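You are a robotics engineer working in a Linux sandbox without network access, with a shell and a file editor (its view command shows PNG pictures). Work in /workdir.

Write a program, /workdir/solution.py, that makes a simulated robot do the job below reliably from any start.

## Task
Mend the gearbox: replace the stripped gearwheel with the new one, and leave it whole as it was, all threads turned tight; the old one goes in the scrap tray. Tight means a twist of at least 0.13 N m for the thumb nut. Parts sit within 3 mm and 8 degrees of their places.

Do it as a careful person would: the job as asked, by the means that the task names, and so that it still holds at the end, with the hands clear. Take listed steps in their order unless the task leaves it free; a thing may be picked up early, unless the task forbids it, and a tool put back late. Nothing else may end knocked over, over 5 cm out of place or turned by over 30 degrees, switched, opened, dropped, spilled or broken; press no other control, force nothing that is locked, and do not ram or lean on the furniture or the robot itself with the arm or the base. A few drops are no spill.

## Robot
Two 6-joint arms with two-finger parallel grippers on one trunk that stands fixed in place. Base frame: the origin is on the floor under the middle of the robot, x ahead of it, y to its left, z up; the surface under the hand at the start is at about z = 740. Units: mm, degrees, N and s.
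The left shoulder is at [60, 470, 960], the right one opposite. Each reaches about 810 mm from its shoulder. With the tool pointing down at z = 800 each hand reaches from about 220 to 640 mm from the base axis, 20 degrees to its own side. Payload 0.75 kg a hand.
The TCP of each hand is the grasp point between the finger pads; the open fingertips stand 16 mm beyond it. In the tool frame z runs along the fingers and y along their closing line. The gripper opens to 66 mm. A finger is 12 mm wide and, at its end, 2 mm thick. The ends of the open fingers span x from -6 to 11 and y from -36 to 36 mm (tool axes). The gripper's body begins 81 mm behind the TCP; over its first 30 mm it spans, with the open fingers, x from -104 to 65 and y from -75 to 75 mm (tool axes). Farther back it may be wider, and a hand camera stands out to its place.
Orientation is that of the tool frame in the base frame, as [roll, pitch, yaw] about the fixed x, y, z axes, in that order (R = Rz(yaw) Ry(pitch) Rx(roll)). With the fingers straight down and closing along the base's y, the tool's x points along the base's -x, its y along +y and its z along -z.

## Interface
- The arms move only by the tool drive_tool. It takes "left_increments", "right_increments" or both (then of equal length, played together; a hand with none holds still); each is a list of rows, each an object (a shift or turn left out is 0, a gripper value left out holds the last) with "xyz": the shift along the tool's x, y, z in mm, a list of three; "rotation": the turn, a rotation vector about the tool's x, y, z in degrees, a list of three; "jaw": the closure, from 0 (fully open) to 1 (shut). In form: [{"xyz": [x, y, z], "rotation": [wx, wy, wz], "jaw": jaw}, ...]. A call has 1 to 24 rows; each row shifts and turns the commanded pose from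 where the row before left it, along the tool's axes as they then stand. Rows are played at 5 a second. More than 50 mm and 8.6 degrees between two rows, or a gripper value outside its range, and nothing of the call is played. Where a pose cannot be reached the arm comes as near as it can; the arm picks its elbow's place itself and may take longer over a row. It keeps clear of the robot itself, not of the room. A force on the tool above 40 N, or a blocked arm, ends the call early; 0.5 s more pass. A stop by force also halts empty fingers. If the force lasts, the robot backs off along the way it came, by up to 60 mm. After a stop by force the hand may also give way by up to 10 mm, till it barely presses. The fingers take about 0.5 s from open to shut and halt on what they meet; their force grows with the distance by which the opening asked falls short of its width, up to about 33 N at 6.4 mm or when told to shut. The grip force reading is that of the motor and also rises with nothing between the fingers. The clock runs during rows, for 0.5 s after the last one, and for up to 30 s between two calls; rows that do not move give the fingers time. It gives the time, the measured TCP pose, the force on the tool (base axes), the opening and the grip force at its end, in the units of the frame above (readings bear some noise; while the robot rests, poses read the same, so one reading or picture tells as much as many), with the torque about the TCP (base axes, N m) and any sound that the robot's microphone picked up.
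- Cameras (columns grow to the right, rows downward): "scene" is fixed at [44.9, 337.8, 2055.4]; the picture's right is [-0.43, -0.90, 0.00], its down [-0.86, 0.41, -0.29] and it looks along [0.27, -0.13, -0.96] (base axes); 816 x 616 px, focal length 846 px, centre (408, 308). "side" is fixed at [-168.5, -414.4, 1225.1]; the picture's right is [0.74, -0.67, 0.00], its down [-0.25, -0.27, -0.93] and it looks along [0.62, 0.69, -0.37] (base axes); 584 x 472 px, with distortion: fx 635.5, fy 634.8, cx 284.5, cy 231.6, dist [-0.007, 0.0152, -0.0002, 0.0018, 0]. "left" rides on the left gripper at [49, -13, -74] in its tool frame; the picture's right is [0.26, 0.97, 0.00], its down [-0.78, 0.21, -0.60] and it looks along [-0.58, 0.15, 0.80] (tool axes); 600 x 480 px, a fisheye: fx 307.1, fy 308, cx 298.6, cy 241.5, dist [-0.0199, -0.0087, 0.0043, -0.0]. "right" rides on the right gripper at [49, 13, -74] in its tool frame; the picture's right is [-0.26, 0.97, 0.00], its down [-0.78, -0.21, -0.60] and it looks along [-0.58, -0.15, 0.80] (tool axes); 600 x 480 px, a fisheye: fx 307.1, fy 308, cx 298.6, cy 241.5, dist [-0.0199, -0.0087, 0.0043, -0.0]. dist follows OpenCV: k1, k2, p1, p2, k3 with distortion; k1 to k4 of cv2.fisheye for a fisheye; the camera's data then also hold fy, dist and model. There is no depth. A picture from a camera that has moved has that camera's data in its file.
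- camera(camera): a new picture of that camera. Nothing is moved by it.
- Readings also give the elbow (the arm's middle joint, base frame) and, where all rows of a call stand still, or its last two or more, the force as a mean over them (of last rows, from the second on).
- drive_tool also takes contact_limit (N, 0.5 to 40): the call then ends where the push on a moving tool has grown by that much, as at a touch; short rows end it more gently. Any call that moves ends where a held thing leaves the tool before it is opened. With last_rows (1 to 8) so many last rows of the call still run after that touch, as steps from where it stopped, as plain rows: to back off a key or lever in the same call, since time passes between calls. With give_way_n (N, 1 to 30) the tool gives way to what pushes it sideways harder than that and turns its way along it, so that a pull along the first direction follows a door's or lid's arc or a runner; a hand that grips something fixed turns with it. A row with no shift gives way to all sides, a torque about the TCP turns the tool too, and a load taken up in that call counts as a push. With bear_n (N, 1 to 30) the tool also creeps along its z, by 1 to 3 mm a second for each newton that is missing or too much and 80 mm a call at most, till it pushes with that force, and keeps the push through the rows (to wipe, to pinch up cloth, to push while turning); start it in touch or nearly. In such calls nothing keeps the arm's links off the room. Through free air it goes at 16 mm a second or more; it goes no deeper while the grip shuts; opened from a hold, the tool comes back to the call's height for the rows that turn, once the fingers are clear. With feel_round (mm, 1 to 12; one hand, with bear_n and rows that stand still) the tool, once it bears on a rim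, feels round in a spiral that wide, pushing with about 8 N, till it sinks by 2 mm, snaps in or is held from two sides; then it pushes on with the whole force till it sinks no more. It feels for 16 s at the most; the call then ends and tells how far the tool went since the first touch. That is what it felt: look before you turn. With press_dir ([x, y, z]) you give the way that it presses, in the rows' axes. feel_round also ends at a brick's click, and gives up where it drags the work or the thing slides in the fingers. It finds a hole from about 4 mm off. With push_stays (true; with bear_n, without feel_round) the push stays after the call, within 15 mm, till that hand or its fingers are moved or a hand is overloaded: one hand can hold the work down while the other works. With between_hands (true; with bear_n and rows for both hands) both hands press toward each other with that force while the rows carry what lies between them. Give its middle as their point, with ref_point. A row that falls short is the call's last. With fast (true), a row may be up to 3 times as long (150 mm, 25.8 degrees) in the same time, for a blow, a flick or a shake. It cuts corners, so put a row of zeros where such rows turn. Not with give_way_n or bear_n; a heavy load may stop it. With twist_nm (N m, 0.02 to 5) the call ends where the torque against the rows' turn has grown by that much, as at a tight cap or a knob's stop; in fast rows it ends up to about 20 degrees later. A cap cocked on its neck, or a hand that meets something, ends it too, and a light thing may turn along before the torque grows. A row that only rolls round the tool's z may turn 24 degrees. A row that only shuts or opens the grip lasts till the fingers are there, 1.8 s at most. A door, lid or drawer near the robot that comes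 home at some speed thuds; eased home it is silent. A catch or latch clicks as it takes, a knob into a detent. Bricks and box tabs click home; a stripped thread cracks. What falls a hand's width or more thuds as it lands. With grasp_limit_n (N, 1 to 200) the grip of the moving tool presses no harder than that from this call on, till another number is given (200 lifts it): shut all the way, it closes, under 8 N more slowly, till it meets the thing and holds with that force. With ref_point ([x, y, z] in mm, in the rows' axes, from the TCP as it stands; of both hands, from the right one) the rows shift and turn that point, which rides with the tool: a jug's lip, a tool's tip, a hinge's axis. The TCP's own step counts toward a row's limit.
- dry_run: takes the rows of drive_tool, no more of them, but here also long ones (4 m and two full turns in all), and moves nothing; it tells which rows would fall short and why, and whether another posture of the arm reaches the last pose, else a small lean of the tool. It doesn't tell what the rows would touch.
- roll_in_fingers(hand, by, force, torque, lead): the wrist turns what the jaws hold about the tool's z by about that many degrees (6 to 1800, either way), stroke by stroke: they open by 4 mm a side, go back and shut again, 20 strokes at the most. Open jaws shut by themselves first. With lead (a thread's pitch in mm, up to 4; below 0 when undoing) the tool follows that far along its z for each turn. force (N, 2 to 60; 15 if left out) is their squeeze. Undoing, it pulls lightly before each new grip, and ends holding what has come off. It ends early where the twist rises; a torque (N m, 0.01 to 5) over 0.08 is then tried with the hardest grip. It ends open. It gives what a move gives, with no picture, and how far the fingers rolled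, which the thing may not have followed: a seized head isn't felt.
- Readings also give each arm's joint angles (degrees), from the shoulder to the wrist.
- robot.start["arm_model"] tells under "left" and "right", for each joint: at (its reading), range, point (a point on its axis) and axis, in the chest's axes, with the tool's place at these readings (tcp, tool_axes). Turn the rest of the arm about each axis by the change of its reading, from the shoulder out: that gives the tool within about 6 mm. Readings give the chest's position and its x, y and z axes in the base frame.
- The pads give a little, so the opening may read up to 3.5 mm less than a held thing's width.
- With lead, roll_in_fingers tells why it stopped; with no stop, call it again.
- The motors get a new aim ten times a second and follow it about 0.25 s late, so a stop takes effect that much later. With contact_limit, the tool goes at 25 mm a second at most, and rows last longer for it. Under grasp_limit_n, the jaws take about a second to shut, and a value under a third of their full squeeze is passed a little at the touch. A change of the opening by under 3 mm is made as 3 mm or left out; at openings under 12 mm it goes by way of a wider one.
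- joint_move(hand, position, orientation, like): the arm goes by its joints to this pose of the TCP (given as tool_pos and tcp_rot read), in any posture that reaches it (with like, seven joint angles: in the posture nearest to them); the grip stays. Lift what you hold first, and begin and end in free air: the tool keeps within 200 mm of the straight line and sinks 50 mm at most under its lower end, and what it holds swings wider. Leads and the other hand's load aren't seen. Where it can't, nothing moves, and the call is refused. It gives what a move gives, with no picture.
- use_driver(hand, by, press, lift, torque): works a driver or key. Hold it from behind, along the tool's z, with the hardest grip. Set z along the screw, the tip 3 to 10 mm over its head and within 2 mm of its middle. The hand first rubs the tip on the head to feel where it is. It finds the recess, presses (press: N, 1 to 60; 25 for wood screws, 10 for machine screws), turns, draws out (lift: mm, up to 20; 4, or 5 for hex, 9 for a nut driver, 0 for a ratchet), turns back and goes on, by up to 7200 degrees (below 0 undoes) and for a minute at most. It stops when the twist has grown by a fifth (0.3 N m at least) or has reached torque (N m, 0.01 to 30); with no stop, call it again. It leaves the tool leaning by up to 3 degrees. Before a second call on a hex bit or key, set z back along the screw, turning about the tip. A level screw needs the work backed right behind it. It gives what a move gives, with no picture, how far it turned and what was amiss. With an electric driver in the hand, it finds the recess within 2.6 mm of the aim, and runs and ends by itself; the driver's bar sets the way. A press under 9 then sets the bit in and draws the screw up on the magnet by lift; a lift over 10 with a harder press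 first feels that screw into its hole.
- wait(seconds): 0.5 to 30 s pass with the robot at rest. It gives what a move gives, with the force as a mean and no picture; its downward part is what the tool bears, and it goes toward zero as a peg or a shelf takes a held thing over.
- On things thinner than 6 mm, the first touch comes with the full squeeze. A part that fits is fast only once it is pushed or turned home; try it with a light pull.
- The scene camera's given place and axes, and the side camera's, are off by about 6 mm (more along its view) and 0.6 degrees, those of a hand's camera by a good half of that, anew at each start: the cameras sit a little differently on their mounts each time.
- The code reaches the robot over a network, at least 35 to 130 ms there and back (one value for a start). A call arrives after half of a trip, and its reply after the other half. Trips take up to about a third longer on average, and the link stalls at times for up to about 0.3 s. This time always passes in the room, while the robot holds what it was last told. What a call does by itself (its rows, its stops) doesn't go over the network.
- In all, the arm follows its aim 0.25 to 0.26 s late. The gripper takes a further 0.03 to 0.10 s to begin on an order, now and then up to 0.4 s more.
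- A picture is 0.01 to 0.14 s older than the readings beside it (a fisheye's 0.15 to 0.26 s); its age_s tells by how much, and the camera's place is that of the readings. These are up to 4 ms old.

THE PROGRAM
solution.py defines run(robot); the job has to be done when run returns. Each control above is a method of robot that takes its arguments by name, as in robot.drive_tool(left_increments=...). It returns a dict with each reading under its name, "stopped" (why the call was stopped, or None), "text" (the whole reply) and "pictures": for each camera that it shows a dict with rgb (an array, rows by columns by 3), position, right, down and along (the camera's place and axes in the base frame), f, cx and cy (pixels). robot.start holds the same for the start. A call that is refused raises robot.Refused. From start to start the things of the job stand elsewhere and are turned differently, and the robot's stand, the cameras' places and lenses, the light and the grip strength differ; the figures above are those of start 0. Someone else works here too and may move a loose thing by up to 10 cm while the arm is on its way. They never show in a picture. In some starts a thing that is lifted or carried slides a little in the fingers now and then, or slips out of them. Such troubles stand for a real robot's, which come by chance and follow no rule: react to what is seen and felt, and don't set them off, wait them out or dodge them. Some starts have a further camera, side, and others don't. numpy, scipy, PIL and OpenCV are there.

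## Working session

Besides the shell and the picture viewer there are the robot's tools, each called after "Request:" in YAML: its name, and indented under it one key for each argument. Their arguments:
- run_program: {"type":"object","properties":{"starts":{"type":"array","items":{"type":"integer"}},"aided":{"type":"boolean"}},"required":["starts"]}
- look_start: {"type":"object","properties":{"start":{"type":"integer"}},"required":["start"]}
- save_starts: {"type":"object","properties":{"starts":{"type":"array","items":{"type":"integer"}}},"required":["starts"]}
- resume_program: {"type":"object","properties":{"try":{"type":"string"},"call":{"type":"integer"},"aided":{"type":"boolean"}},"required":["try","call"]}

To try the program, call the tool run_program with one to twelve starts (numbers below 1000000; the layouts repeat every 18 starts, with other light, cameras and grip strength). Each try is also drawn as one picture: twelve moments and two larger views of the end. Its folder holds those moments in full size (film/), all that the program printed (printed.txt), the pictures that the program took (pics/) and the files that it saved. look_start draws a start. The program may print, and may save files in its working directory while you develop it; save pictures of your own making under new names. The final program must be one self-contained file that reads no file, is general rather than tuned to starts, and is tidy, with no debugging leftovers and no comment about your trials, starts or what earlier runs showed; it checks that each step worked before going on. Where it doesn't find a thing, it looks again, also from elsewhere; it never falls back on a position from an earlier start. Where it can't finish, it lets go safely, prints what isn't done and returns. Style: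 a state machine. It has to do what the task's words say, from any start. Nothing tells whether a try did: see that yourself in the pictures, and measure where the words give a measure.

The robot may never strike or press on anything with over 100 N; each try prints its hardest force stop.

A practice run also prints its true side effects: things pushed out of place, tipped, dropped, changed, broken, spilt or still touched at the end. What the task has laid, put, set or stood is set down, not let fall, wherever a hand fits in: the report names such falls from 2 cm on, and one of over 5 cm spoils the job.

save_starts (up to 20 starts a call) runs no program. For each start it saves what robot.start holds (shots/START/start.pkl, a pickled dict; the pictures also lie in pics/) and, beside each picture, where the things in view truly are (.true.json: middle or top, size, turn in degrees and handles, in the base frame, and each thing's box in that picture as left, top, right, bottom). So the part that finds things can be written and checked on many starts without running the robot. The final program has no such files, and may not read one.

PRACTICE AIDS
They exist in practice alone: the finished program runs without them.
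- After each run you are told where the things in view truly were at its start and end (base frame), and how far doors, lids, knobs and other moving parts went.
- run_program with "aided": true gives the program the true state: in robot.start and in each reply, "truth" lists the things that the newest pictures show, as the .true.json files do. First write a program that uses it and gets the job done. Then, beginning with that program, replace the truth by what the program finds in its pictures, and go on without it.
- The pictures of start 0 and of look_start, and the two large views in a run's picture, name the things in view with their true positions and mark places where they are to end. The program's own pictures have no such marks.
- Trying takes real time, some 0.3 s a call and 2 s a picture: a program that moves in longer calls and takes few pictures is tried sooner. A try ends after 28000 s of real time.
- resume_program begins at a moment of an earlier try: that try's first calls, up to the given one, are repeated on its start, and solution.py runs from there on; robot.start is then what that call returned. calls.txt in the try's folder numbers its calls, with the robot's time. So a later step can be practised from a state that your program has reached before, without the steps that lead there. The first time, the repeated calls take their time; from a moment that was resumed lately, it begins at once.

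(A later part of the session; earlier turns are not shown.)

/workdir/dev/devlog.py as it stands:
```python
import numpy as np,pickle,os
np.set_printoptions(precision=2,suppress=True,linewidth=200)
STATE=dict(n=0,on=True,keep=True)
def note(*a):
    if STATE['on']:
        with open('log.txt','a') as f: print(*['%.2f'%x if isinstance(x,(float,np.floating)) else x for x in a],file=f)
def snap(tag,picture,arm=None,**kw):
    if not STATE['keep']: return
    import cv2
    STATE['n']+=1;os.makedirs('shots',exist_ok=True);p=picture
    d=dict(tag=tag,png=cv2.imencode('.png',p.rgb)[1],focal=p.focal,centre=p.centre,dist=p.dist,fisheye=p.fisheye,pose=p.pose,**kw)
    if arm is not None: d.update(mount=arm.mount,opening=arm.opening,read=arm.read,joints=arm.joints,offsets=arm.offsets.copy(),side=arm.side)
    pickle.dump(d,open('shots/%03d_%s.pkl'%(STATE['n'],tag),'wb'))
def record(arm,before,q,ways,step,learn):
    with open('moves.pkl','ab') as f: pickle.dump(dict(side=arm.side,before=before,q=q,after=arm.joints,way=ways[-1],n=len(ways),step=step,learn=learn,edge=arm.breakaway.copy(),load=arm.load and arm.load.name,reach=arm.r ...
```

```bash
cd /workdir/dev; cat p1_geom.py p2_vision.py
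```

```text
import cv2
import numpy as np
from scipy.spatial.transform import Rotation

from devlog import note, snap, record
# ------------------------------------------------------------------ geometry


def frame(R=None, p=(0, 0, 0)):
    M = np.eye(4)
    if R is not None:
        M[:3, :3] = R
    M[:3, 3] = p
    return M


def turn(v):
    """Rotation matrix of a rotation vector in degrees."""
    return cv2.Rodrigues(np.radians(np.asarray(v, float)))[0]


def turn_of(R):
    return Rotation.from_matrix(R).as_rotvec(degrees=True)


def rot_z(angle):
    return turn((0, 0, angle))


def shift(x=0.0, y=0.0, z=0.0):
    return frame(p=(x, y, z))


def twist(x):
    return frame(turn(x[3:]), x[:3])


def inv(M):
    return frame(M[:3, :3].T, -M[:3, :3].T @ M[:3, 3])


def apply(M, P):
    return np.asarray(P, float) @ M[:3, :3].T + M[:3, 3]


def gap(A, B):
    """Shift and turn, in base axes, that lead from pose A to pose B."""
    return np.r_[B[:3, 3] - A[:3, 3], turn_of(B[:3, :3] @ A[:3, :3].T)]


def moved(M, d):
    return frame(turn(d[3:]) @ M[:3, :3], M[:3, 3] + d[:3])


def raised(M, height):
    return shift(z=height) @ M


def norm(v):
    return float(np.linalg.norm(v))


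def unit(v):
    return np.asarray(v, float) / max(norm(v), 1e-9)


def wrap(angle, period=360.0):
    return (angle + period / 2) % period - period / 2


def heading(v):
    return float(np.degrees(np.arctan2(v[1], v[0])))


def tilt_of(M):
    return float(np.degrees(np.arccos(min(1.0, abs(M[2, 2])))))


def pointing_down(yaw):
    """Fingers straight down; at yaw 0 they close along y and the camera is on the robot's side."""
    return rot_z(yaw) @ np.diag([-1.0, 1.0, -1.0])


def yaw_of(tool):
    return heading(tool[:3, 1]) - 90


def levelled(M, height=None):
    return frame(rot_z(heading(M[:3, 0])), (M[0, 3], M[1, 3], M[2, 3] if height is None else height))
from p1_geom import *
# ------------------------------------------------------------------ pictures


class Picture:
    """One camera image with its lens model; `pose` is the camera in the frame of the caller."""

    def __init__(self, data):
        self.rgb = np.ascontiguousarray(data["rgb"])
        self.height, self.width = self.rgb.shape[:2]
        self.focal = np.array([data["f"], data.get("fy", data["f"])], float)
        self.centre = np.array([data["cx"], data["cy"]], float)
        self.fisheye = data.get("model") == "fisheye"
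        self.dist = np.asarray(data["dist"], float) if "dist" in data else np.zeros(5)
        u, _, v = np.linalg.svd(np.stack([data["right"], data["down"], data["along"]], 1))
        self.pose = frame(u @ v, data["position"])
        self.soft = cv2.GaussianBlur(np.sqrt(self.rgb.astype(np.float32) / 255), (0, 0), 0.7)
        self.blocked = np.zeros((self.height, self.width), bool)
        if self.fisheye:
            rows, cols = np.mgrid[:self.height, :self.width]
            self.blocked = np.hypot(cols - self.centre[0], rows - self.centre[1]) > 1.03 * self.focal[0]
        self._edge_maps = None

    def pixels(self, X):
        """Pixels of points given in the camera's frame."""
        k = self.dist
        if self.fisheye:
            r = np.hypot(X[..., 0], X[..., 1]) + 1e-9
            t = np.arctan2(r, X[..., 2])
            t2 = np.minimum(t * t, 2.5)
            xy = X[..., :2] * (t * (1 + t2 * (k[0] + t2 * (k[1] + t2 * (k[2] + t2 * k[3])))) / r)[..., None]
        else:
            z = np.maximum(X[..., 2], 1.0)
            x, y = X[..., 0] / z, X[..., 1] / z
            r2 = np.minimum(x * x + y * y, 1.0)
            s = 1 + r2 * (k[0] + r2 * (k[1] + r2 * k[4]))
            xy = np.stack([x * s + 2 * k[2] * x * y + k[3] * (r2 + 2 * x * x),
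                           y * s + k[2] * (r2 + 2 * y * y) + 2 * k[3] * x * y], -1)
        return xy * self.focal + self.centre

    def project(self, P):
        return self.pixels(apply(inv(self.pose), P))

    def inside(self, u, margin=3):
        return (u[..., 0] > margin) & (u[..., 0] < self.width - 1 - margin) \
            & (u[..., 1] > margin) & (u[..., 1] < self.height - 1 - margin)

    def shows(self, u):
        ok = self.inside(u)
        ok[ok] = ~self.blocked[u[ok][:, 1].astype(int), u[ok][:, 0].astype(int)]
        return ok

    def edge_maps(self):
        """Softened edge strength for eight directions of the edge's normal."""
        if self._edge_maps is None:
            gx, gy = cv2.Sobel(self.soft, cv2.CV_32F, 1, 0) / 8, cv2.Sobel(self.soft, cv2.CV_32F, 0, 1) / 8
            maps = []
            for a in np.arange(8) * np.pi / 8:
                g = np.linalg.norm(gx * float(np.cos(a)) + gy * float(np.sin(a)), axis=2)
                g = cv2.GaussianBlur(cv2.dilate(np.minimum(g / 0.06, 1), np.ones((3, 3))), (0, 0), 1.2)
                g[self.blocked] = 0.25
                maps.append(g)
            self._edge_maps = np.array(maps)
        return self._edge_maps


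def edge_strengths(image, centres, normal, tooth):
    """The contrast across an edge at rows of places. For a toothed edge, `tooth` is its pitch in pixels.

    Coarse teeth are found by the ripple that they make along the edge, which is strongest on the pitch circle.
    """
    def sample(rows, along, across):
        shifts = (normal[rows, ::-1] * (1, -1) * along + normal[rows] * across) * np.maximum(tooth[rows, None], 3)
        q = (centres[rows] + shifts[:, None]).astype(np.float32)
        colours = cv2.remap(image, q[..., 0], q[..., 1], cv2.INTER_LINEAR, borderMode=cv2.BORDER_REPLICATE)
        return colours.reshape(*q.shape[:2], -1)

    g = np.zeros(centres.shape[:2])
    for rows, across, gain in ((tooth <= 3, 0.167, 0.2), ((tooth > 3) & (tooth <= 7), 0.38, 0.1)):
        if rows.any():
            contrast = sum(sample(rows, t, across) - sample(rows, t, -across) for t in np.arange(-2, 3) / 5)
            g[rows] = gain * np.linalg.norm(contrast, axis=2)
    rows = tooth > 7
    if rows.any():
        ripple = sum(sample(rows, t, across) * np.exp(2j * np.pi * t)
                     for t in np.arange(-3.5, 4) / 8 for across in (-0.2, 0, 0.2))
        g[rows] = 0.15 * np.linalg.norm(ripple, axis=2)
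    return g


def nearest_edges(image, u, normal, reach, tooth=0.0):
    """Distance along each normal to the likeliest edge, and that edge's strength."""
    steps = np.arange(-reach - 0.5, reach + 0.51, 0.5)
    g = edge_strengths(image, u[:, None] + steps[None, :, None] * normal[:, None], normal, tooth + np.zeros(len(u)))
    peak = (g[:, 1:-1] >= g[:, 2:]) & (g[:, 1:-1] > g[:, :-2])
    merit = np.where(peak, np.sqrt(g[:, 1:-1]) * np.exp(-0.5 * (steps[1:-1] / (0.7 * reach)) ** 2), 0)
    k, i = merit.argmax(1) + 1, np.arange(len(u))
    a, b, c = g[i, k - 1], g[i, k], g[i, k + 1]
    found = merit.max(1) > 0
    distance = steps[k] + 0.25 * (a - c) / np.minimum(a - 2 * b + c, -1e-9)
    return np.where(found, distance, 0), np.where(found, b, 0)


# ------------------------------------------------------------------ solids and their outlines


def line_points(a, b, weight, count):
    """Rows of point, tangent, weight and tooth pitch along a straight edge."""
    t = (np.arange(count) + 0.5) / count
    return np.c_[a + t[:, None] * (b - a), np.tile([*unit(b - a), weight, 0], (count, 1))]


class Solid:
    """An upright box (half = two half sides) or cylinder (half = radius).

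    Four weights tell how well its edges show: the top's outline, the top's crease toward the eye, the foot
    and the upright outline. With all of them 0 it only hides things.
    """

    def __init__(self, x, y, z0, z1, half, weights=(1.0, 0.5, 1.0, 1.0), tooth=0.0):
        self.at = np.array([x, y, 0.0])
        self.z0, self.z1, self.half, self.weights = z0, z1, half, weights
        self.round = np.isscalar(half)
        if self.round:
            a = np.linspace(0, 2 * np.pi, int(np.clip(4 * half, 12, 56)), endpoint=False)
            self.rim = np.c_[half * np.cos(a), half * np.sin(a), 0 * a, -np.sin(a), np.cos(a), 0 * a, 0 * a, 0 * a + tooth]
        else:
            corners = np.array([(1, 1, 0), (-1, 1, 0), (-1, -1, 0), (1, -1, 0)]) * (*half, 0)
            self.rim = np.vstack([line_points(a, b, 1.0, int(np.clip(norm(b - a) / 2, 6, 36)))
                                  for a, b in zip(corners, np.roll(corners, -1, 0))])
        self.rim[:, :3] += self.at

    def outline(self, eye):
        """Rows of point, tangent and weight of the edges that face the eye."""
        top, crease, foot, upright = self.weights
        facing = np.cross(eye - self.rim[:, :3], self.rim[:, 3:6])[:, 2] > 0
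        upper, lower = self.rim.copy(), self.rim[facing]
        upper[:, 2], upper[:, 6] = self.z1, np.where(facing & (self.z1 > self.z0), crease, top)
        lower[:, 2], lower[:, 6] = self.z0, foot * (self.z1 > self.z0)
        parts = [upper, lower]
        e = (eye - self.at)[:2]
        if self.round:
            turns = np.arctan2(e[1], e[0]) + np.array([1, -1]) * np.arccos(min(1.0, self.half / max(norm(e), 1e-6)))
            feet = self.half * np.c_[np.cos(turns), np.sin(turns)] if facing.any() else []
        else:
            feet = [c for c in np.array([(1, 1), (-1, 1), (-1, -1), (1, -1)]) * self.half
                    if ((e - c) * c > 0).sum() == 1]
        for x, y in feet if self.z1 - self.z0 > 4 else []:
            parts.append(line_points(self.at + (x, y, self.z0), self.at + (x, y, self.z1), upright,
                                     int((self.z1 - self.z0) / 2)))
        rows = np.vstack(parts)
        return rows[rows[:, 6] > 0]

    def distance(self, P):
        """How far points lie beside or above it."""
        d = P[:, :2] - self.at[:2]
        beside = np.linalg.norm(d, axis=1) - self.half if self.round else (np.abs(d) - self.half).max(1)
        return np.maximum(beside, P[:, 2] - self.z1)

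    def hides(self, eye, P, skin=0.4):
        if self.z1 - self.z0 <= 2 * skin:
            return np.zeros(len(P), bool)
        D = P - eye
        D = np.where(np.abs(D) < 1e-9, 1e-9, D)
        e = eye - self.at
        a, b = (self.z0 + skin - e[2]) / D[:, 2], (self.z1 - skin - e[2]) / D[:, 2]
        enter, leave = np.minimum(a, b), np.maximum(a, b)
        if self.round:
            aa, bb = (D[:, :2] ** 2).sum(1), D[:, :2] @ e[:2]
            root = bb * bb - aa * (e[:2] @ e[:2] - (self.half - skin) ** 2)
            span = np.sqrt(np.maximum(root, 0))
            enter = np.maximum(enter, (-bb - span) / aa)
            leave = np.where(root > 0, np.minimum(leave, (-bb + span) / aa), -1)
        else:
            for i in (0, 1):
                a, b = (skin - self.half[i] - e[i]) / D[:, i], (self.half[i] - skin - e[i]) / D[:, i]
                enter, leave = np.maximum(enter, np.minimum(a, b)), np.minimum(leave, np.maximum(a, b))
        return (enter < leave) & (enter < 1) & (leave > 0)


def seen_outline(picture, solids, pose, others=()):
    """The outline points of a body that neither it nor the other (solids, pose) bodies hide."""
    eye = (inv(pose) @ picture.pose)[:3, 3]
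    rows = np.vstack([solid.outline(eye) for solid in solids])
    keep = np.ones(len(rows), bool)
    for body, place, skin in [(solids, pose, 0.4)] + [(s, p, -1.0) for s, p in others]:
        there = inv(place) @ pose
        P, e = apply(there, rows[:, :3]), apply(there, eye)
        for solid in body:
            keep &= ~solid.hides(e, P, skin)
    return rows[keep]


def outline_pixels(picture, rows, pose):
    M = inv(picture.pose) @ pose
    u = picture.pixels(apply(M, rows[:, :3]))
    t = picture.pixels(apply(M, rows[:, :3] + 0.2 * rows[:, 3:6])) - u
    length = np.linalg.norm(t, axis=1) + 1e-12
    return u, t[:, ::-1] * (1, -1) / length[:, None], rows[:, 7] * length / 0.2


def edge_jacobian(picture, rows, pose, u, normal):
    M = inv(picture.pose) @ pose
    return np.stack([((picture.pixels(apply(M @ twist(e * 0.01), rows[:, :3])) - u) * normal).sum(1) / 0.01
                     for e in np.eye(6)], 1)


def refine(picture, solids, pose, prior, spread, others=(), reaches=(7, 5, 3.5, 2.5, 2, 2)):
    """Pulls a body's outline onto the picture's edges. Gives its pose and the share that matches.

    `spread` (mm and degrees, in the body's axes) tells how far it may plausibly lie from `prior`.
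    """
    hold = np.diag(1 / np.asarray(spread, float) ** 2)
    score = 0.0
    for reach in reaches:
        rows = seen_outline(picture, solids, pose, others)
        u, normal, tooth = outline_pixels(picture, rows, pose)
        ok = picture.shows(u)
        if ok.sum() < 12:
            return pose, 0.0
        rows, u, normal = rows[ok], u[ok], normal[ok]
        distance, strength = nearest_edges(picture.soft, u, normal, reach, tooth[ok])
        trust = rows[:, 6] * np.clip(strength / 0.04, 0, 1)
        J = edge_jacobian(picture, rows, pose, u, normal)
        back = inv(pose) @ prior
        back = np.r_[back[:3, 3], turn_of(back[:3, :3])]
        x = np.zeros(6)
        for _ in range(6):
            w = trust / (1 + ((distance - J @ x) / (0.25 * reach)) ** 2)
            x = np.linalg.solve(J.T @ (w[:, None] * J) + hold, J.T @ (w * distance) + hold @ back)
        pose = pose @ twist(x)
        score = (trust * np.exp(-0.5 * ((distance - J @ x) / 0.8) ** 2)).sum() / (rows[:, 6].sum() + 3)
    return pose, float(score)


def slide(picture, solids, pose, radius, others=()):
    """Shifts a body across the view, by up to `radius` pixels, to where its outline meets most edges."""
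    rows = seen_outline(picture, solids, pose, others)
    u, normal, _ = outline_pixels(picture, rows, pose)
    ok = picture.inside(u)
    if ok.sum() < 12:
        return 0.0, pose
    rows, u, normal = rows[ok], u[ok], normal[ok]
    maps = np.pad(picture.edge_maps(), ((0, 0), (radius, radius), (radius, radius)), constant_values=0.25)
    bins = np.round(np.arctan2(normal[:, 1], normal[:, 0]) / np.pi * 8).astype(int) % 8
    votes = np.zeros((2 * radius + 1, 2 * radius + 1), np.float32)
    for (x, y), k, w in zip(np.round(u).astype(int), bins, rows[:, 6]):
        votes += w * maps[k, y:y + 2 * radius + 1, x:x + 2 * radius + 1]
    row, col = np.unravel_index(votes.argmax(), votes.shape)
    X = apply(inv(picture.pose) @ pose, rows[:, :3])
    J = np.stack([(picture.pixels(X @ turn(e * 0.01).T) - u).ravel() / 0.01 for e in np.eye(3)], 1)
    swing = np.linalg.lstsq(J, np.tile((col - radius, row - radius), len(u)), rcond=None)[0]
    return votes.max() / rows[:, 6].sum(), picture.pose @ frame(turn(swing)) @ inv(picture.pose) @ pose


def locate(picture, solids, guess, spread, others=(), radius=0, yaws=(0,), heights=(0,), tries=3):
    """Best fit near a guess; with a radius, a coarse search comes first."""
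    starts = []
    if radius:
        starts = [slide(picture, solids, guess @ frame(rot_z(yaw), (0, 0, dz)), radius, others)
                  for yaw in yaws for dz in heights]
        starts = [pose for _, pose in sorted(starts, key=lambda s: -s[0])[:tries]]
    fits = [refine(picture, solids, start, guess, spread, others) for start in [guess] + starts]
    return max(fits, key=lambda fit: fit[1])


# ------------------------------------------------------------------ fingers

# Silhouette edges of a finger in tool axes, y counted outward from its gripping face:
# the tip, the edge away from the camera and the outer ridge.
FINGER_EDGES = np.array([[(6.3, 0.3, 16.4), (-1.2, 0.3, 16.0)],
                         [(-2.8, 0.5, 13.9), (-20.8, 5.3, -35.9)],
                         [(8.0, 2.6, 14.0), (16.0, 19.3, -24.7)]])
FINGER_SHAPE = np.array([(-30, 8, -62), (-2.1, 0.2, 16), (7.6, 1.2, 16.4), (16, 19, -24), (21, 26, -36),
                         (18, 46, -50), (0, 70, -75), (-30, 40, -70)], float)


def on_finger(points, side, opening):
    return np.asarray(points, float) * (1, side, 1) + (0, side * opening / 2, 0)


def finger_outline(opening):
    return np.vstack([line_points(*on_finger(edge, side, opening), 1.0, count)
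                      for side in (-1, 1) for edge, count in zip(FINGER_EDGES, (10, 22, 20))])


def mask_fingers(picture, mount, opening):
    mask = np.zeros((picture.height, picture.width), np.uint8)
    for side in (-1, 1):
        corners = on_finger(FINGER_SHAPE, side, opening)
        border = np.vstack([np.linspace(a, b, 8) for a, b in zip(corners, np.roll(corners, -1, 0))])
        cv2.fillPoly(mask, [np.round(picture.pixels(apply(inv(mount), border))).astype(np.int32)], 1)
    picture.blocked = picture.blocked | (cv2.dilate(mask, np.ones((7, 7))) > 0)


def fit_mount(views, mount):
    """The hand camera's true place on its gripper, from (picture, opening) views of the fingers."""
    shades = [np.minimum(picture.soft.max(2), 0.6) for picture, _ in views]
    outlines = [finger_outline(opening) for _, opening in views]
    grid = np.stack(np.meshgrid(*[np.arange(-10, 10.1, 1.0)] * 3), -1).reshape(-1, 1, 3)
    votes = 0
    for (picture, _), shade, rows in zip(views, shades, outlines):
        strength = np.hypot(cv2.Sobel(shade, cv2.CV_32F, 1, 0), cv2.Sobel(shade, cv2.CV_32F, 0, 1))
        strength = cv2.GaussianBlur(np.minimum(strength, 0.4), (0, 0), 1.5)
        u = picture.pixels(apply(inv(mount), rows[::2, :3] - grid)).astype(np.float32)
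        votes = votes + cv2.remap(strength, u[..., 0], u[..., 1], cv2.INTER_LINEAR).sum(1)
    x = np.r_[grid[votes.argmax(), 0], 0, 0, 0]
    hold = np.diag(1 / np.array([3, 3, 3, 0.25, 0.25, 0.25]) ** 2)
    for reach in (4, 3, 2, 2):
        Js, ds, ws = [], [], []
        for (picture, _), shade, rows in zip(views, shades, outlines):
            picture.pose = moved(mount, x)
            u, normal, _ = outline_pixels(picture, rows, np.eye(4))
            distance, strength = nearest_edges(shade, u, normal, reach)
            Js.append(np.stack([((picture.pixels(apply(inv(moved(mount, x + e * 0.01)), rows[:, :3])) - u)
                                 * normal).sum(1) / 0.01 for e in np.eye(6)], 1))
            ds.append(distance)
            ws.append(np.clip(strength / 0.05, 0, 1))
        J, distance, trust = np.vstack(Js), np.concatenate(ds), np.concatenate(ws)
        step = np.zeros(6)
        for _ in range(5):
            w = trust / (1 + ((distance - J @ step) / (0.25 * reach)) ** 2)
            step = np.linalg.solve(J.T @ (w[:, None] * J) + hold, J.T @ (w * distance) - hold @ x)
        x = x + step
    return moved(mount, x), float(np.mean(trust * (np.abs(distance - J @ step) < 1)))
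```

```bash
cd /workdir/dev; cat p3_arm.py p4_parts.py p5_find.py p6_hand.py
```

```text
from p2_vision import *
import itertools
# ------------------------------------------------------------------ arms

JOINTS = [0, 1, 3, 4, 5, 6]
ROLL_RANGE = 174.0
ROLL_RUN_UP = 1.5  # the roll sticks too hard for smaller steps, so it backs off first
FULL_OPENING = 66.0
EASY_SPAN = 575.0  # from shoulder to wrist; an arm that is stretched farther steers badly
# Degrees by which a joint's command must lead it before it moves down (first row) or up (second row).
BREAKAWAY = np.array([[-0.11, -1.85, -0.8, -0.17, -0.17, -0.15],
                      [0.11, -0.35, -0.25, 0.17, 0.17, 0.15]])
LANDING_SCATTER = np.array([0.07, 0.17, 0.17, 0.1, 0.14, 0.1])
ROLL_FRICTION = 0.05  # N m
OFFSET_SPREAD = np.array([0.3, 0.5, 0.5, 2.0, 2.0, 0.1])
TOLERANCE = np.array([0.6, 0.6, 1.4, 0.8, 0.8])


class Trouble(Exception):
    """A step has not worked. `go_back` names an earlier one that has to be done again."""

    def __init__(self, message, go_back=None):
        super().__init__(message)
        self.go_back = go_back


def row_step(row):
    return frame(turn(row.get("rotation", (0, 0, 0))), row.get("xyz", (0, 0, 0)))


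def rows_through(aim, poses):
    """The fewest rows of drive_tool that lead from an aim through some poses, rounded as the robot rounds them."""
    rows = []
    for pose in poses:
        start, d = aim, gap(aim, pose)
        count = int(max(norm(d[:3]) / 48, norm(d[3:]) / 8.4)) + 1
        for k in range(1, count + 1):
            step = inv(aim) @ moved(start, d * k / count)
            rows.append({"xyz": step[:3, 3].round(1).tolist(), "rotation": turn_of(step[:3, :3]).round(2).tolist()})
            aim = aim @ row_step(rows[-1])
    return rows


def jaw_for(opening):
    return float(np.clip(1 - opening / FULL_OPENING, 0, 1))


def designed_mount(side):
    """The hand camera in its tool's frame."""
    mirror = 1 if side == "left" else -1
    along, right = unit((-0.5765, 0.153 * mirror, 0.8025)), np.array((0.2565 * mirror, 0.9665, 0))
    right = unit(right - along * (right @ along))
    return frame(np.stack([right, np.cross(along, right), along], 1), (48.3, -12.85 * mirror, -74.05))


class Arm:
    """One arm. Its joints are soft and stick, so it is steered joint by joint around their friction."""

    def __init__(self, robot, side):
        self.robot, self.side = robot, side
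        model = robot.start["arm_model"][side]
        chest = np.array(robot.start["chest position"], float)
        self.zero = np.array(model["at"], float)[JOINTS]
        self.points = np.array(model["point"], float)[JOINTS] + chest
        self.axes = np.array([unit(a) for a in np.array(model["axis"], float)[JOINTS]])
        self.tool = frame(Rotation.from_matrix(np.array(model["tool_axes"]).T).as_matrix(), chest + model["tcp"])
        self.shoulder = self.points[1]
        self.hand_length = (self.tool[:3, 3] - self.points[4]) @ self.tool[:3, 2]
        self.clockwise = np.sign(self.axes[5] @ self.tool[:3, 2])
        self.mount = designed_mount(side)
        self.breakaway = BREAKAWAY.copy()
        self.offsets = np.zeros(6)
        self.roll_known = False
        self.roll_samples = [(2.0, 0.28)]
        self.load = None
        self.take(robot.start)
        self.aim = self.read

    def take(self, reply):
        key = self.side + "_"
        self.reply = reply
        self.read = frame(Rotation.from_euler("xyz", reply[key + "tcp_rot"], degrees=True).as_matrix(),
                          reply[key + "tool_pos"])
        self.joints = self.solve(self.read, np.array(reply[key + "joint angles"], float)[JOINTS])
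        self.opening = float(reply[key + "gripper_width"])
        self.torque = float(np.array(reply[key + "moment"]) @ -self.read[:3, 2])

    def forward(self, q):
        """The tool's pose at these joint angles, and its Jacobian."""
        M, axes, points = np.eye(4), [], []
        for axis, point, angle in zip(self.axes, self.points, q - self.zero):
            axes.append(M[:3, :3] @ axis)
            points.append(apply(M, point))
            R = turn(axis * angle)
            M = M @ frame(R, point - R @ point)
        M = M @ self.tool
        axes = np.array(axes)
        return M, np.vstack([np.radians(np.cross(axes, M[:3, 3] - np.array(points))).T, axes.T])

    def solve(self, goal, q):
        q = np.array(q, float)
        for _ in range(40):
            M, J = self.forward(q)
            d = gap(M, goal)
            if np.abs(d).max() < 0.01:
                break
            step = np.linalg.solve(J.T @ J + 0.003 * np.eye(6), J.T @ d)
            q += step * min(1.0, 15 / np.abs(step).max())
            q[2] = max(q[2], 6.0)
        return q

    def posture(self, goal):
        """Joint readings for a true pose of the tool."""
        q = self.solve(goal, self.joints + self.offsets) - self.offsets
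        q[5] = np.clip(wrap(q[5]), -ROLL_RANGE, ROLL_RANGE)
        return q

    @property
    def pose(self):
        """Where the tool truly is, as far as the pictures have told."""
        return self.forward(self.joints + self.offsets)[0]

    def correct(self, seen):
        """Sets the joints' offsets so that the tool has the height and the lean at which it was seen."""
        for _ in range(3):
            M, J = self.forward(self.joints + self.offsets)
            K = J[2:5] * OFFSET_SPREAD
            self.offsets += OFFSET_SPREAD * (K.T @ np.linalg.solve(K @ K.T, gap(M, seen)[2:5]))

    def reach(self, point):
        return norm((np.asarray(point) - self.shoulder)[:2])

    def bearing(self, point):
        return heading(np.asarray(point) - self.shoulder)

    def span(self, pose):
        return norm(apply(pose, (0, 0, -self.hand_length)) - self.shoulder)

    def sync(self):
        """Gives the arm a fresh command where it stands, so that its aim is known."""
        aim = self.command(self.joints, 0)
        position, angles = aim[:3, 3].round(1), Rotation.from_matrix(aim[:3, :3]).as_euler("xyz", degrees=True).round(1)
        self.aim = frame(Rotation.from_euler("xyz", angles, degrees=True).as_matrix(), position)
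        self.take(self.robot.joint_move(hand=self.side, position=position.tolist(), orientation=angles.tolist(),
                                        like=np.insert(self.joints, 2, 0.0).tolist()))

    def drive(self, rows, **options):
        for first in range(0, len(rows), 24):
            part = rows[first:first + 24]
            self.take(self.robot.drive_tool(**{self.side + "_increments": part}, **options))
            for row in part:
                self.aim = self.aim @ row_step(row)
            stopped = self.reply["stopped"]
            if stopped:
                self.sync()
                raise Trouble(f"the {self.side} arm was stopped: {stopped}")

    def command(self, q, way):
        """The aim that holds the joints at q, each about to move down (way -1), up (1) or neither (0)."""
        lead = self.breakaway.mean(0) + way * np.diff(self.breakaway, axis=0)[0] / 2
        lead[1] *= max(0.5, self.reach(self.forward(q)[0][:3, 3]) / 500)
        return self.forward(q + lead)[0]

    def path(self, q, step):
        """Joint angles along the straight way to posture q."""
        A, B = self.read, self.forward(q)[0]
        change = q - self.joints
        roll = (change[5] - change[0]) * self.axes[0, 2]
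        swing = turn_of(B[:3, :3] @ (A[:3, :3] @ rot_z(roll)).T)
        way = B[:3, 3] - A[:3, 3]
        count = int(max(1, np.ceil(norm(way) / step), np.ceil((abs(roll) + norm(swing)) / 7)))
        postures = [self.joints]
        for t in np.arange(1, count) / count:
            postures.append(self.solve(frame(turn(swing * t) @ A[:3, :3] @ rot_z(roll * t), A[:3, 3] + way * t),
                                       postures[-1]))
        return postures + [q]

    def go(self, q, step=30.0, opening=None, learn=True, run_up=False):
        """Leads each joint past its friction to q, then eases the command so that nothing creeps."""
        before = self.joints
        postures = self.path(q, step)
        ways = np.clip(np.diff(postures, axis=0) / 0.02, -1, 1)
        aims = [self.command(p, way) for p, way in zip(postures[1:], ways)]
        if len(ways) > 1:
            aims.insert(0, self.command(before, ways[0]))
        if run_up and 0.02 < abs(q[5] - before[5]) < ROLL_RUN_UP:
            aims.insert(0, self.command(before - ROLL_RUN_UP * np.sign(q - before) * (0, 0, 0, 0, 0, 1), 0))
        aims += [aims[-1], aims[-1], self.command(q, 0)]
        rows = rows_through(self.aim, aims)
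        if opening is not None:
            rows[0]["jaw"] = jaw_for(opening)
        self.drive(rows)
        record(self, before, q, ways, step, learn)  # dev
        if learn and np.abs(q - before)[:5].max() < 4:
            for j in np.flatnonzero(np.abs(ways[-1][:5]) == 1):
                self.breakaway[int(ways[-1][j] > 0), j] += np.clip(0.35 * (q - self.joints)[j], -0.15, 0.15)

    def move(self, goal, **options):
        self.go(self.posture(goal), **options)

    def settle(self, goal, loose=1.0, tries=6, drift=(0, 0, 0), yaw=3.0):
        """Trims the pose with as few joints as will do, since every joint that moves lands a little off.

        Before a dip, `drift` is the dip's sideways shift for each mm of height: an error along it does no harm.
        """
        weigh = np.eye(6)
        weigh[:2, 2] = -np.asarray(drift)[:2]
        weigh /= np.append(TOLERANCE, yaw)[:, None]
        for attempt in range(tries + 1):
            d = weigh @ gap(self.pose, goal)
            if max(norm(d[:2]) / loose, abs(d[2]) / max(loose, 1), norm(d[3:5]) / 1.5, abs(d[5])) < 1.2:
                return True
            if attempt == tries:
                return False
            if np.abs(d).max() > 8:
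                self.move(goal, step=10)
                continue
            J = weigh @ self.forward(self.joints + self.offsets)[1]
            choices = []
            for used in itertools.product((0, 1), repeat=6):
                K = J * used
                change = np.linalg.solve(K.T @ K + 0.05 * np.eye(6), K.T @ d)
                choices.append((norm(d - K @ change) ** 2 + norm(K * LANDING_SCATTER) ** 2, used, change))
            self.go(self.joints + min(choices[1:])[2], run_up=True)

    def drift(self, point):
        """How a point that rides with the tool moves for each mm that the shoulder alone raises it."""
        axis = rot_z(self.axes[0, 2] * (self.joints - self.zero)[0]) @ self.axes[1]
        way = np.cross(axis, point - self.shoulder)
        return way / way[2]

    def dip(self, depth):
        """Lowers the tool with the shoulder alone, so that no other joint adds its scatter."""
        q = self.joints.copy()
        q[1] -= depth / self.forward(q)[1][2, 1]
        self.go(q, step=3.0, learn=False)

    def spin(self, angle, sink=0.0):
        """Rolls the tool about its own axis, clockwise as seen from the wrist.

        With `sink` at 1 the arm is on the point of sinking; with more it presses, by some 5 N for each 1 more.
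        """
        count = int(abs(angle) / 21) + 1
        rows = rows_through(self.aim, [self.command(self.joints, np.array((0, -sink, 0, 0, 0, 0)))]) if sink else []
        self.drive(rows + [{"rotation": [0, 0, round(angle / count, 2)]}] * count + [{}])

    def felt_twist(self):
        """The torque on what the fingers have just turned.

        Its reading is noisy and the roll's lag behind its aim is not, so the readings serve to scale the lag.
        """
        lag = self.clockwise * (self.solve(self.aim, self.joints) - self.joints)[5]
        self.roll_samples.append((lag, self.torque))
        lags, torques = np.array(self.roll_samples).T
        return lag * (lags @ torques) / (lags @ lags) - ROLL_FRICTION

    def relax(self):
        self.drive(rows_through(self.aim, [self.command(self.joints, 0)]))

    def open(self, opening):
        self.drive([{"jaw": jaw_for(opening)}, {}])

    def shut(self, force):
        self.drive([{"jaw": 1.0}, {}], grasp_limit_n=force)

    def picture(self):
        picture = Picture(self.robot.camera(camera=self.side)["pictures"][self.side])
        picture.pose = self.pose @ self.mount
        mask_fingers(picture, self.mount, self.opening)
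        return picture

    def calibrate(self):
        """Measures how the camera sits on its mount, by the fingers at two openings."""
        views = []
        for opening in (30, FULL_OPENING):
            self.open(opening)
            self.drive([{}, {}])
            views.append((Picture(self.robot.camera(camera=self.side)["pictures"][self.side]), self.opening))
        self.mount, score = fit_mount(views, designed_mount(self.side))
        note("mount", self.side, score, gap(designed_mount(self.side), self.mount))
        return score
from p3_arm import *
# ------------------------------------------------------------------ the parts, in mm

TABLE_TOP, BOARD_TOP = 740.0, 749.0
STUD_X, STUD_TOP = 62.0, 101.0
PIN_X, PIN_TOP = 17.0, 83.5
GEAR_SEAT, BAR_SEAT, NUT_SEAT = 60.0, 77.0, 87.0
THREAD_LENGTH, THREAD_PITCH = 6.0, 1.0
UNSEEN = (0, 0, 0, 0)


def disc(x, y, z, radius, weight=1.0):
    return Solid(x, y, z, z, radius, (weight, 0, 0, 0))


def nut_solids(x=0.0, z=0.0):
    return [Solid(x, 0, z + 4.7, z + 13.3, 13.15, (0, 0, 0.5, 0.5)),
            disc(x, 0, z + 14, 12.35, 1.5), disc(x, 0, z + 14, 3.2, 2)]


def bar_solids(z=0.0):
    return [Solid(0, 0, z, z + 10, (72.6, 10.6), (1, 0.4, 0.6, 1))] \
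        + [disc(x, 0, z + 10, 2.55) for x in (-PIN_X, PIN_X)] + [disc(x, 0, z + 10, 3.3) for x in (-STUD_X, STUD_X)]


def gear_solids(x=0.0, z=0.0, weight=1.0):
    return [Solid(x, 0, z, z + 10.2, 24.9, (weight, 0.7 * weight, 0, 0), tooth=3.1),
            Solid(x, 0, z + 10.2, z + 16, 7.75, (0.5, 0.5, 0.5, 0)), disc(x, 0, z + 16, 2.3, 2 * weight)]


def gearbox_solids(gear, bar, nuts):
    """The gearbox about the middle of its foot, x toward the gearwheel; `nuts` maps a stud to its nut's rise."""
    solids = [Solid(0, 0, 0, 8.6, (78, 36), (1, 0.2, 1, 1)), Solid(0, 0, 46.7, 48.35, (71.57, 29.55), (1, 0.5, 0.5, 0)),
              Solid(-PIN_X, 0, 50, 58, 22.0, (0.3, 0, 0, 0), tooth=3.1), Solid(-PIN_X, 0, 58, 71, 11, UNSEEN),
              Solid(-46, 0, 50, 58, 7.1, (0.3, 0, 0, 0), tooth=3.1),
              Solid(PIN_X, 0, 48.35, GEAR_SEAT, 5.87, (1, 0.5, 0.5, 0.5))]
    solids += [disc(i * 64.6, j * 22.3, 48.35, 3.2, 0.3) for i in (1, -1) for j in (1, -1)]
    for x in (-STUD_X, STUD_X):
        solids.append(Solid(x, 0, 48.35, BAR_SEAT, 5.22, (1, 1, 1, 1)))
        if x in nuts:
            solids += nut_solids(x, NUT_SEAT + nuts[x])
        else:
            solids += [Solid(x, 0, BAR_SEAT, STUD_TOP - 0.7, 2.92, (1, 0, 0, 1)), disc(x, 0, STUD_TOP, 2.0)]
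    if gear:
        solids += gear_solids(PIN_X, GEAR_SEAT, 0.3)
    if bar:
        return solids + bar_solids(BAR_SEAT)[:3]
    for x in (-PIN_X, PIN_X):
        solids += [Solid(x, 0, GEAR_SEAT, PIN_TOP - 0.7, 2.3, (0, 0, 0, 1)), disc(x, 0, PIN_TOP, 1.47, 1.5)]
    return solids
from p4_parts import *
from dataclasses import dataclass
# ------------------------------------------------------------------ finding things by colour and shape

BLUE, RED, YELLOW, WHITE = (-1, 0, 1), (1, -1, 0), (0, 1, -1), (0, 0, 1)


@dataclass
class Look:
    """How a thing stands out from above: its size and height, a hue (weights of log colours) and how much."""
    half: object
    top: float
    hue: tuple
    contrast: float
    cell: float
    symmetry: float = 0.0

    def probes(self):
        """Pairs of points just inside and outside the outline."""
        rim = Solid(0, 0, 0, 0, self.half).rim
        rim = rim[np.linspace(0, len(rim) - 1, 36).astype(int)]
        outward = rim[:, [4, 3, 5]] * (1, -1, 0) * np.resize((1.3, 3.0), 36)[:, None] * self.cell
        return np.stack([rim[:, :3] - outward, rim[:, :3] + outward], 1)


BOARD_LOOK = Look((230, 120), 0, YELLOW, 0.25, 4.0, 180)
TRAY_LOOK = Look((50, 50), 20, RED, 0.4, 3.0, 90)
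GEARBOX_LOOK = Look((49, 11), 87, BLUE, 0.35, 2.0, 180)
BAR_LOOK = Look((73, 11), 10, BLUE, 0.35, 2.0, 180)
NEW_GEAR_LOOK = Look(24.5, 9, WHITE, 0.3, 2.0)
OLD_GEAR_LOOK = Look(24.5, 9, YELLOW, 0.3, 2.0)
NUT_LOOK = Look(13.0, 11, YELLOW, 0.3, 1.5)


def log_colours(picture, points):
    """Log colours at points of the room; NaN where the picture does not show them."""
    u = picture.project(points).astype(np.float32)
    colours = np.log(cv2.remap(picture.soft, u[..., 0], u[..., 1], cv2.INTER_LINEAR) ** 2 + 0.03)
    colours[~picture.shows(u)] = np.nan
    return colours


def level_grid(centre, cells, cell, height):
    steps = np.arange(-cells, cells + 1) * cell
    x, y = np.meshgrid(centre[0] + steps, centre[1] + steps, indexing="ij")
    return np.stack([x, y, np.full_like(x, height)], -1)


def find_shapes(picture, look, centre, radius, floor, least=0.45):
    """(score, pose) of the places within `radius` where the thing may stand, the likeliest first."""
    probes = look.probes() / look.cell
    cells, border = int(radius / look.cell), int(np.linalg.norm(probes, axis=2).max()) + 2
    hue = log_colours(picture, level_grid(centre, cells + border, look.cell, floor + look.top)) @ look.hue
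    hue = (hue / look.contrast).astype(np.float32)
    size = 2 * cells + 1
    step = np.degrees(1.5 / border)
    yaws = np.arange(0, look.symmetry, step) if look.symmetry else np.zeros(1)
    best, best_yaw = np.zeros((size, size), np.float32), np.zeros((size, size))
    for yaw in yaws:
        score = np.zeros_like(best)
        for (i, j, _), (k, m, _) in np.round(probes @ rot_z(yaw).T).astype(int) + border:
            contrast = hue[i:i + size, j:j + size] - hue[k:k + size, m:m + size]
            score += np.clip(cv2.patchNaNs(contrast, 0.2), -0.5, 1)
        score = cv2.GaussianBlur(score / len(probes), (0, 0), 0.8)
        best_yaw[score > best] = yaw
        best = np.maximum(best, score)
    places = level_grid(centre, cells, look.cell, floor)
    peaks = (best >= cv2.dilate(best, np.ones((15, 15)))) & (best > least) \
        & (np.linalg.norm(places[..., :2] - centre[:2], axis=2) < radius)
    found = [(float(best[i, j]), frame(rot_z(best_yaw[i, j]), places[i, j])) for i, j in np.argwhere(peaks)]
    return sorted(found, key=lambda f: -f[0])


class FreeSpace:
    """A map of where the table is bare, kept up from pictures."""
    CELL = 4.0

    def __init__(self, centre):
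        self.grid = level_grid(centre, 44, self.CELL, TABLE_TOP)
        self.bare = np.zeros(self.grid.shape[:2], bool)
        self.barred = np.zeros_like(self.bare)

    def update(self, picture, hiding=()):
        """Takes over what the picture shows; `hiding` lists the (solids, pose) of things in front of the table."""
        colours = log_colours(picture, self.grid)
        unseen = np.isnan(colours[..., 0])
        for solids, pose in hiding:
            eye, points = apply(inv(pose), picture.pose[:3, 3]), apply(inv(pose), self.grid.reshape(-1, 3))
            for solid in solids:
                unseen |= solid.hides(eye, points, -6.0).reshape(unseen.shape)
        usual = np.median(colours[~unseen], axis=0)
        colours[unseen] = usual
        colours = cv2.GaussianBlur(colours, (0, 0), 1.0)
        steep = np.abs(colours - cv2.GaussianBlur(colours, (0, 0), 1.5)).max(2) > 0.06
        odd = (np.ptp(colours - usual, axis=2) > 0.25) | (np.abs((colours - usual).mean(2)) > 1.0)
        shown = cv2.dilate(unseen.astype(np.uint8), np.ones((5, 5))) == 0
        self.bare[shown] = ~(steep | odd)[shown]

    def bar(self, point):
        self.barred |= np.linalg.norm((self.grid - point)[..., :2], axis=2) < 30

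    def radii(self):
        """For each point of the grid, how far around it the table is bare."""
        free = np.pad(self.bare & ~self.barred, 1).astype(np.uint8)
        return cv2.distanceTransform(free, cv2.DIST_L2, 5)[1:-1, 1:-1] * self.CELL
from p5_find import *
# ------------------------------------------------------------------ choosing a pose for the hand

PINCH = np.array([1.0, 0.0, 12.5])  # where the pads take a thing, in tool axes
LEANS = (0, 6, 12, 18, 24, 30)
# Cross sections of a finger: z, then its extent in x and, outward from the gripping face, in y.
FINGER_SECTIONS = np.array([(-81, -30, 21, 8, 42), (-50, -26, 21, 7, 35), (-24, -17, 16, 4, 19), (16, -3, 8, 0, 3)])


def hand_points(opening):
    """Points on the underside of the fingers, the gripper's body and its camera."""
    points = [(x, y, -81) for x in np.linspace(-104, 65, 14) for y in np.linspace(-75, 75, 13)]
    points += [(x, y, -66) for x in (35, 52, 70) for y in (-35, -12, 12, 35)]
    for z in np.arange(16, -81, -6):
        x0, x1, y0, y1 = (np.interp(z, FINGER_SECTIONS[:, 0], column) for column in FINGER_SECTIONS.T[1:])
        points += [(x, side * (opening / 2 + y), z) for x in (x0, (x0 + x1) / 2, x1) for y in (y0, y1) for side in (1, -1)]
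    return np.array(points, float)


def clearance(points, bodies):
    return min([solid.distance(apply(inv(pose), points)).min() for solids, pose in bodies for solid in solids],
               default=np.inf)


def leaning(yaw, lean):
    """The tool leant about its closing line, with the fingers pointing away from the camera's side."""
    return pointing_down(yaw) @ turn((0, -lean, 0))


def grasp_pose(point, yaw, lean):
    R = leaning(yaw, lean)
    return frame(R, np.asarray(point) + (0, 0, 0.1 * abs(lean)) - R @ PINCH)


def view_pose(arm, point, distance, yaw=None):
    """A pose that points at a place from a distance, leaning no more than the reach demands."""
    for lean in range(0, 45, 5):
        outward = rot_z(arm.bearing(point))
        R = outward @ turn((0, -lean, 0)) @ outward.T @ pointing_down(arm.bearing(point) if yaw is None else yaw)
        pose = frame(R, np.asarray(point) - R[:, 2] * distance)
        if arm.span(pose) < EASY_SPAN + 10:
            break
    return pose


def carried_level(in_hand, point, yaw):
    """The tool's pose, at about this yaw, that holds its load level with the load's foot at a point."""
    tool = inv(in_hand)
    return frame(rot_z(yaw - yaw_of(tool)), point) @ tool
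```

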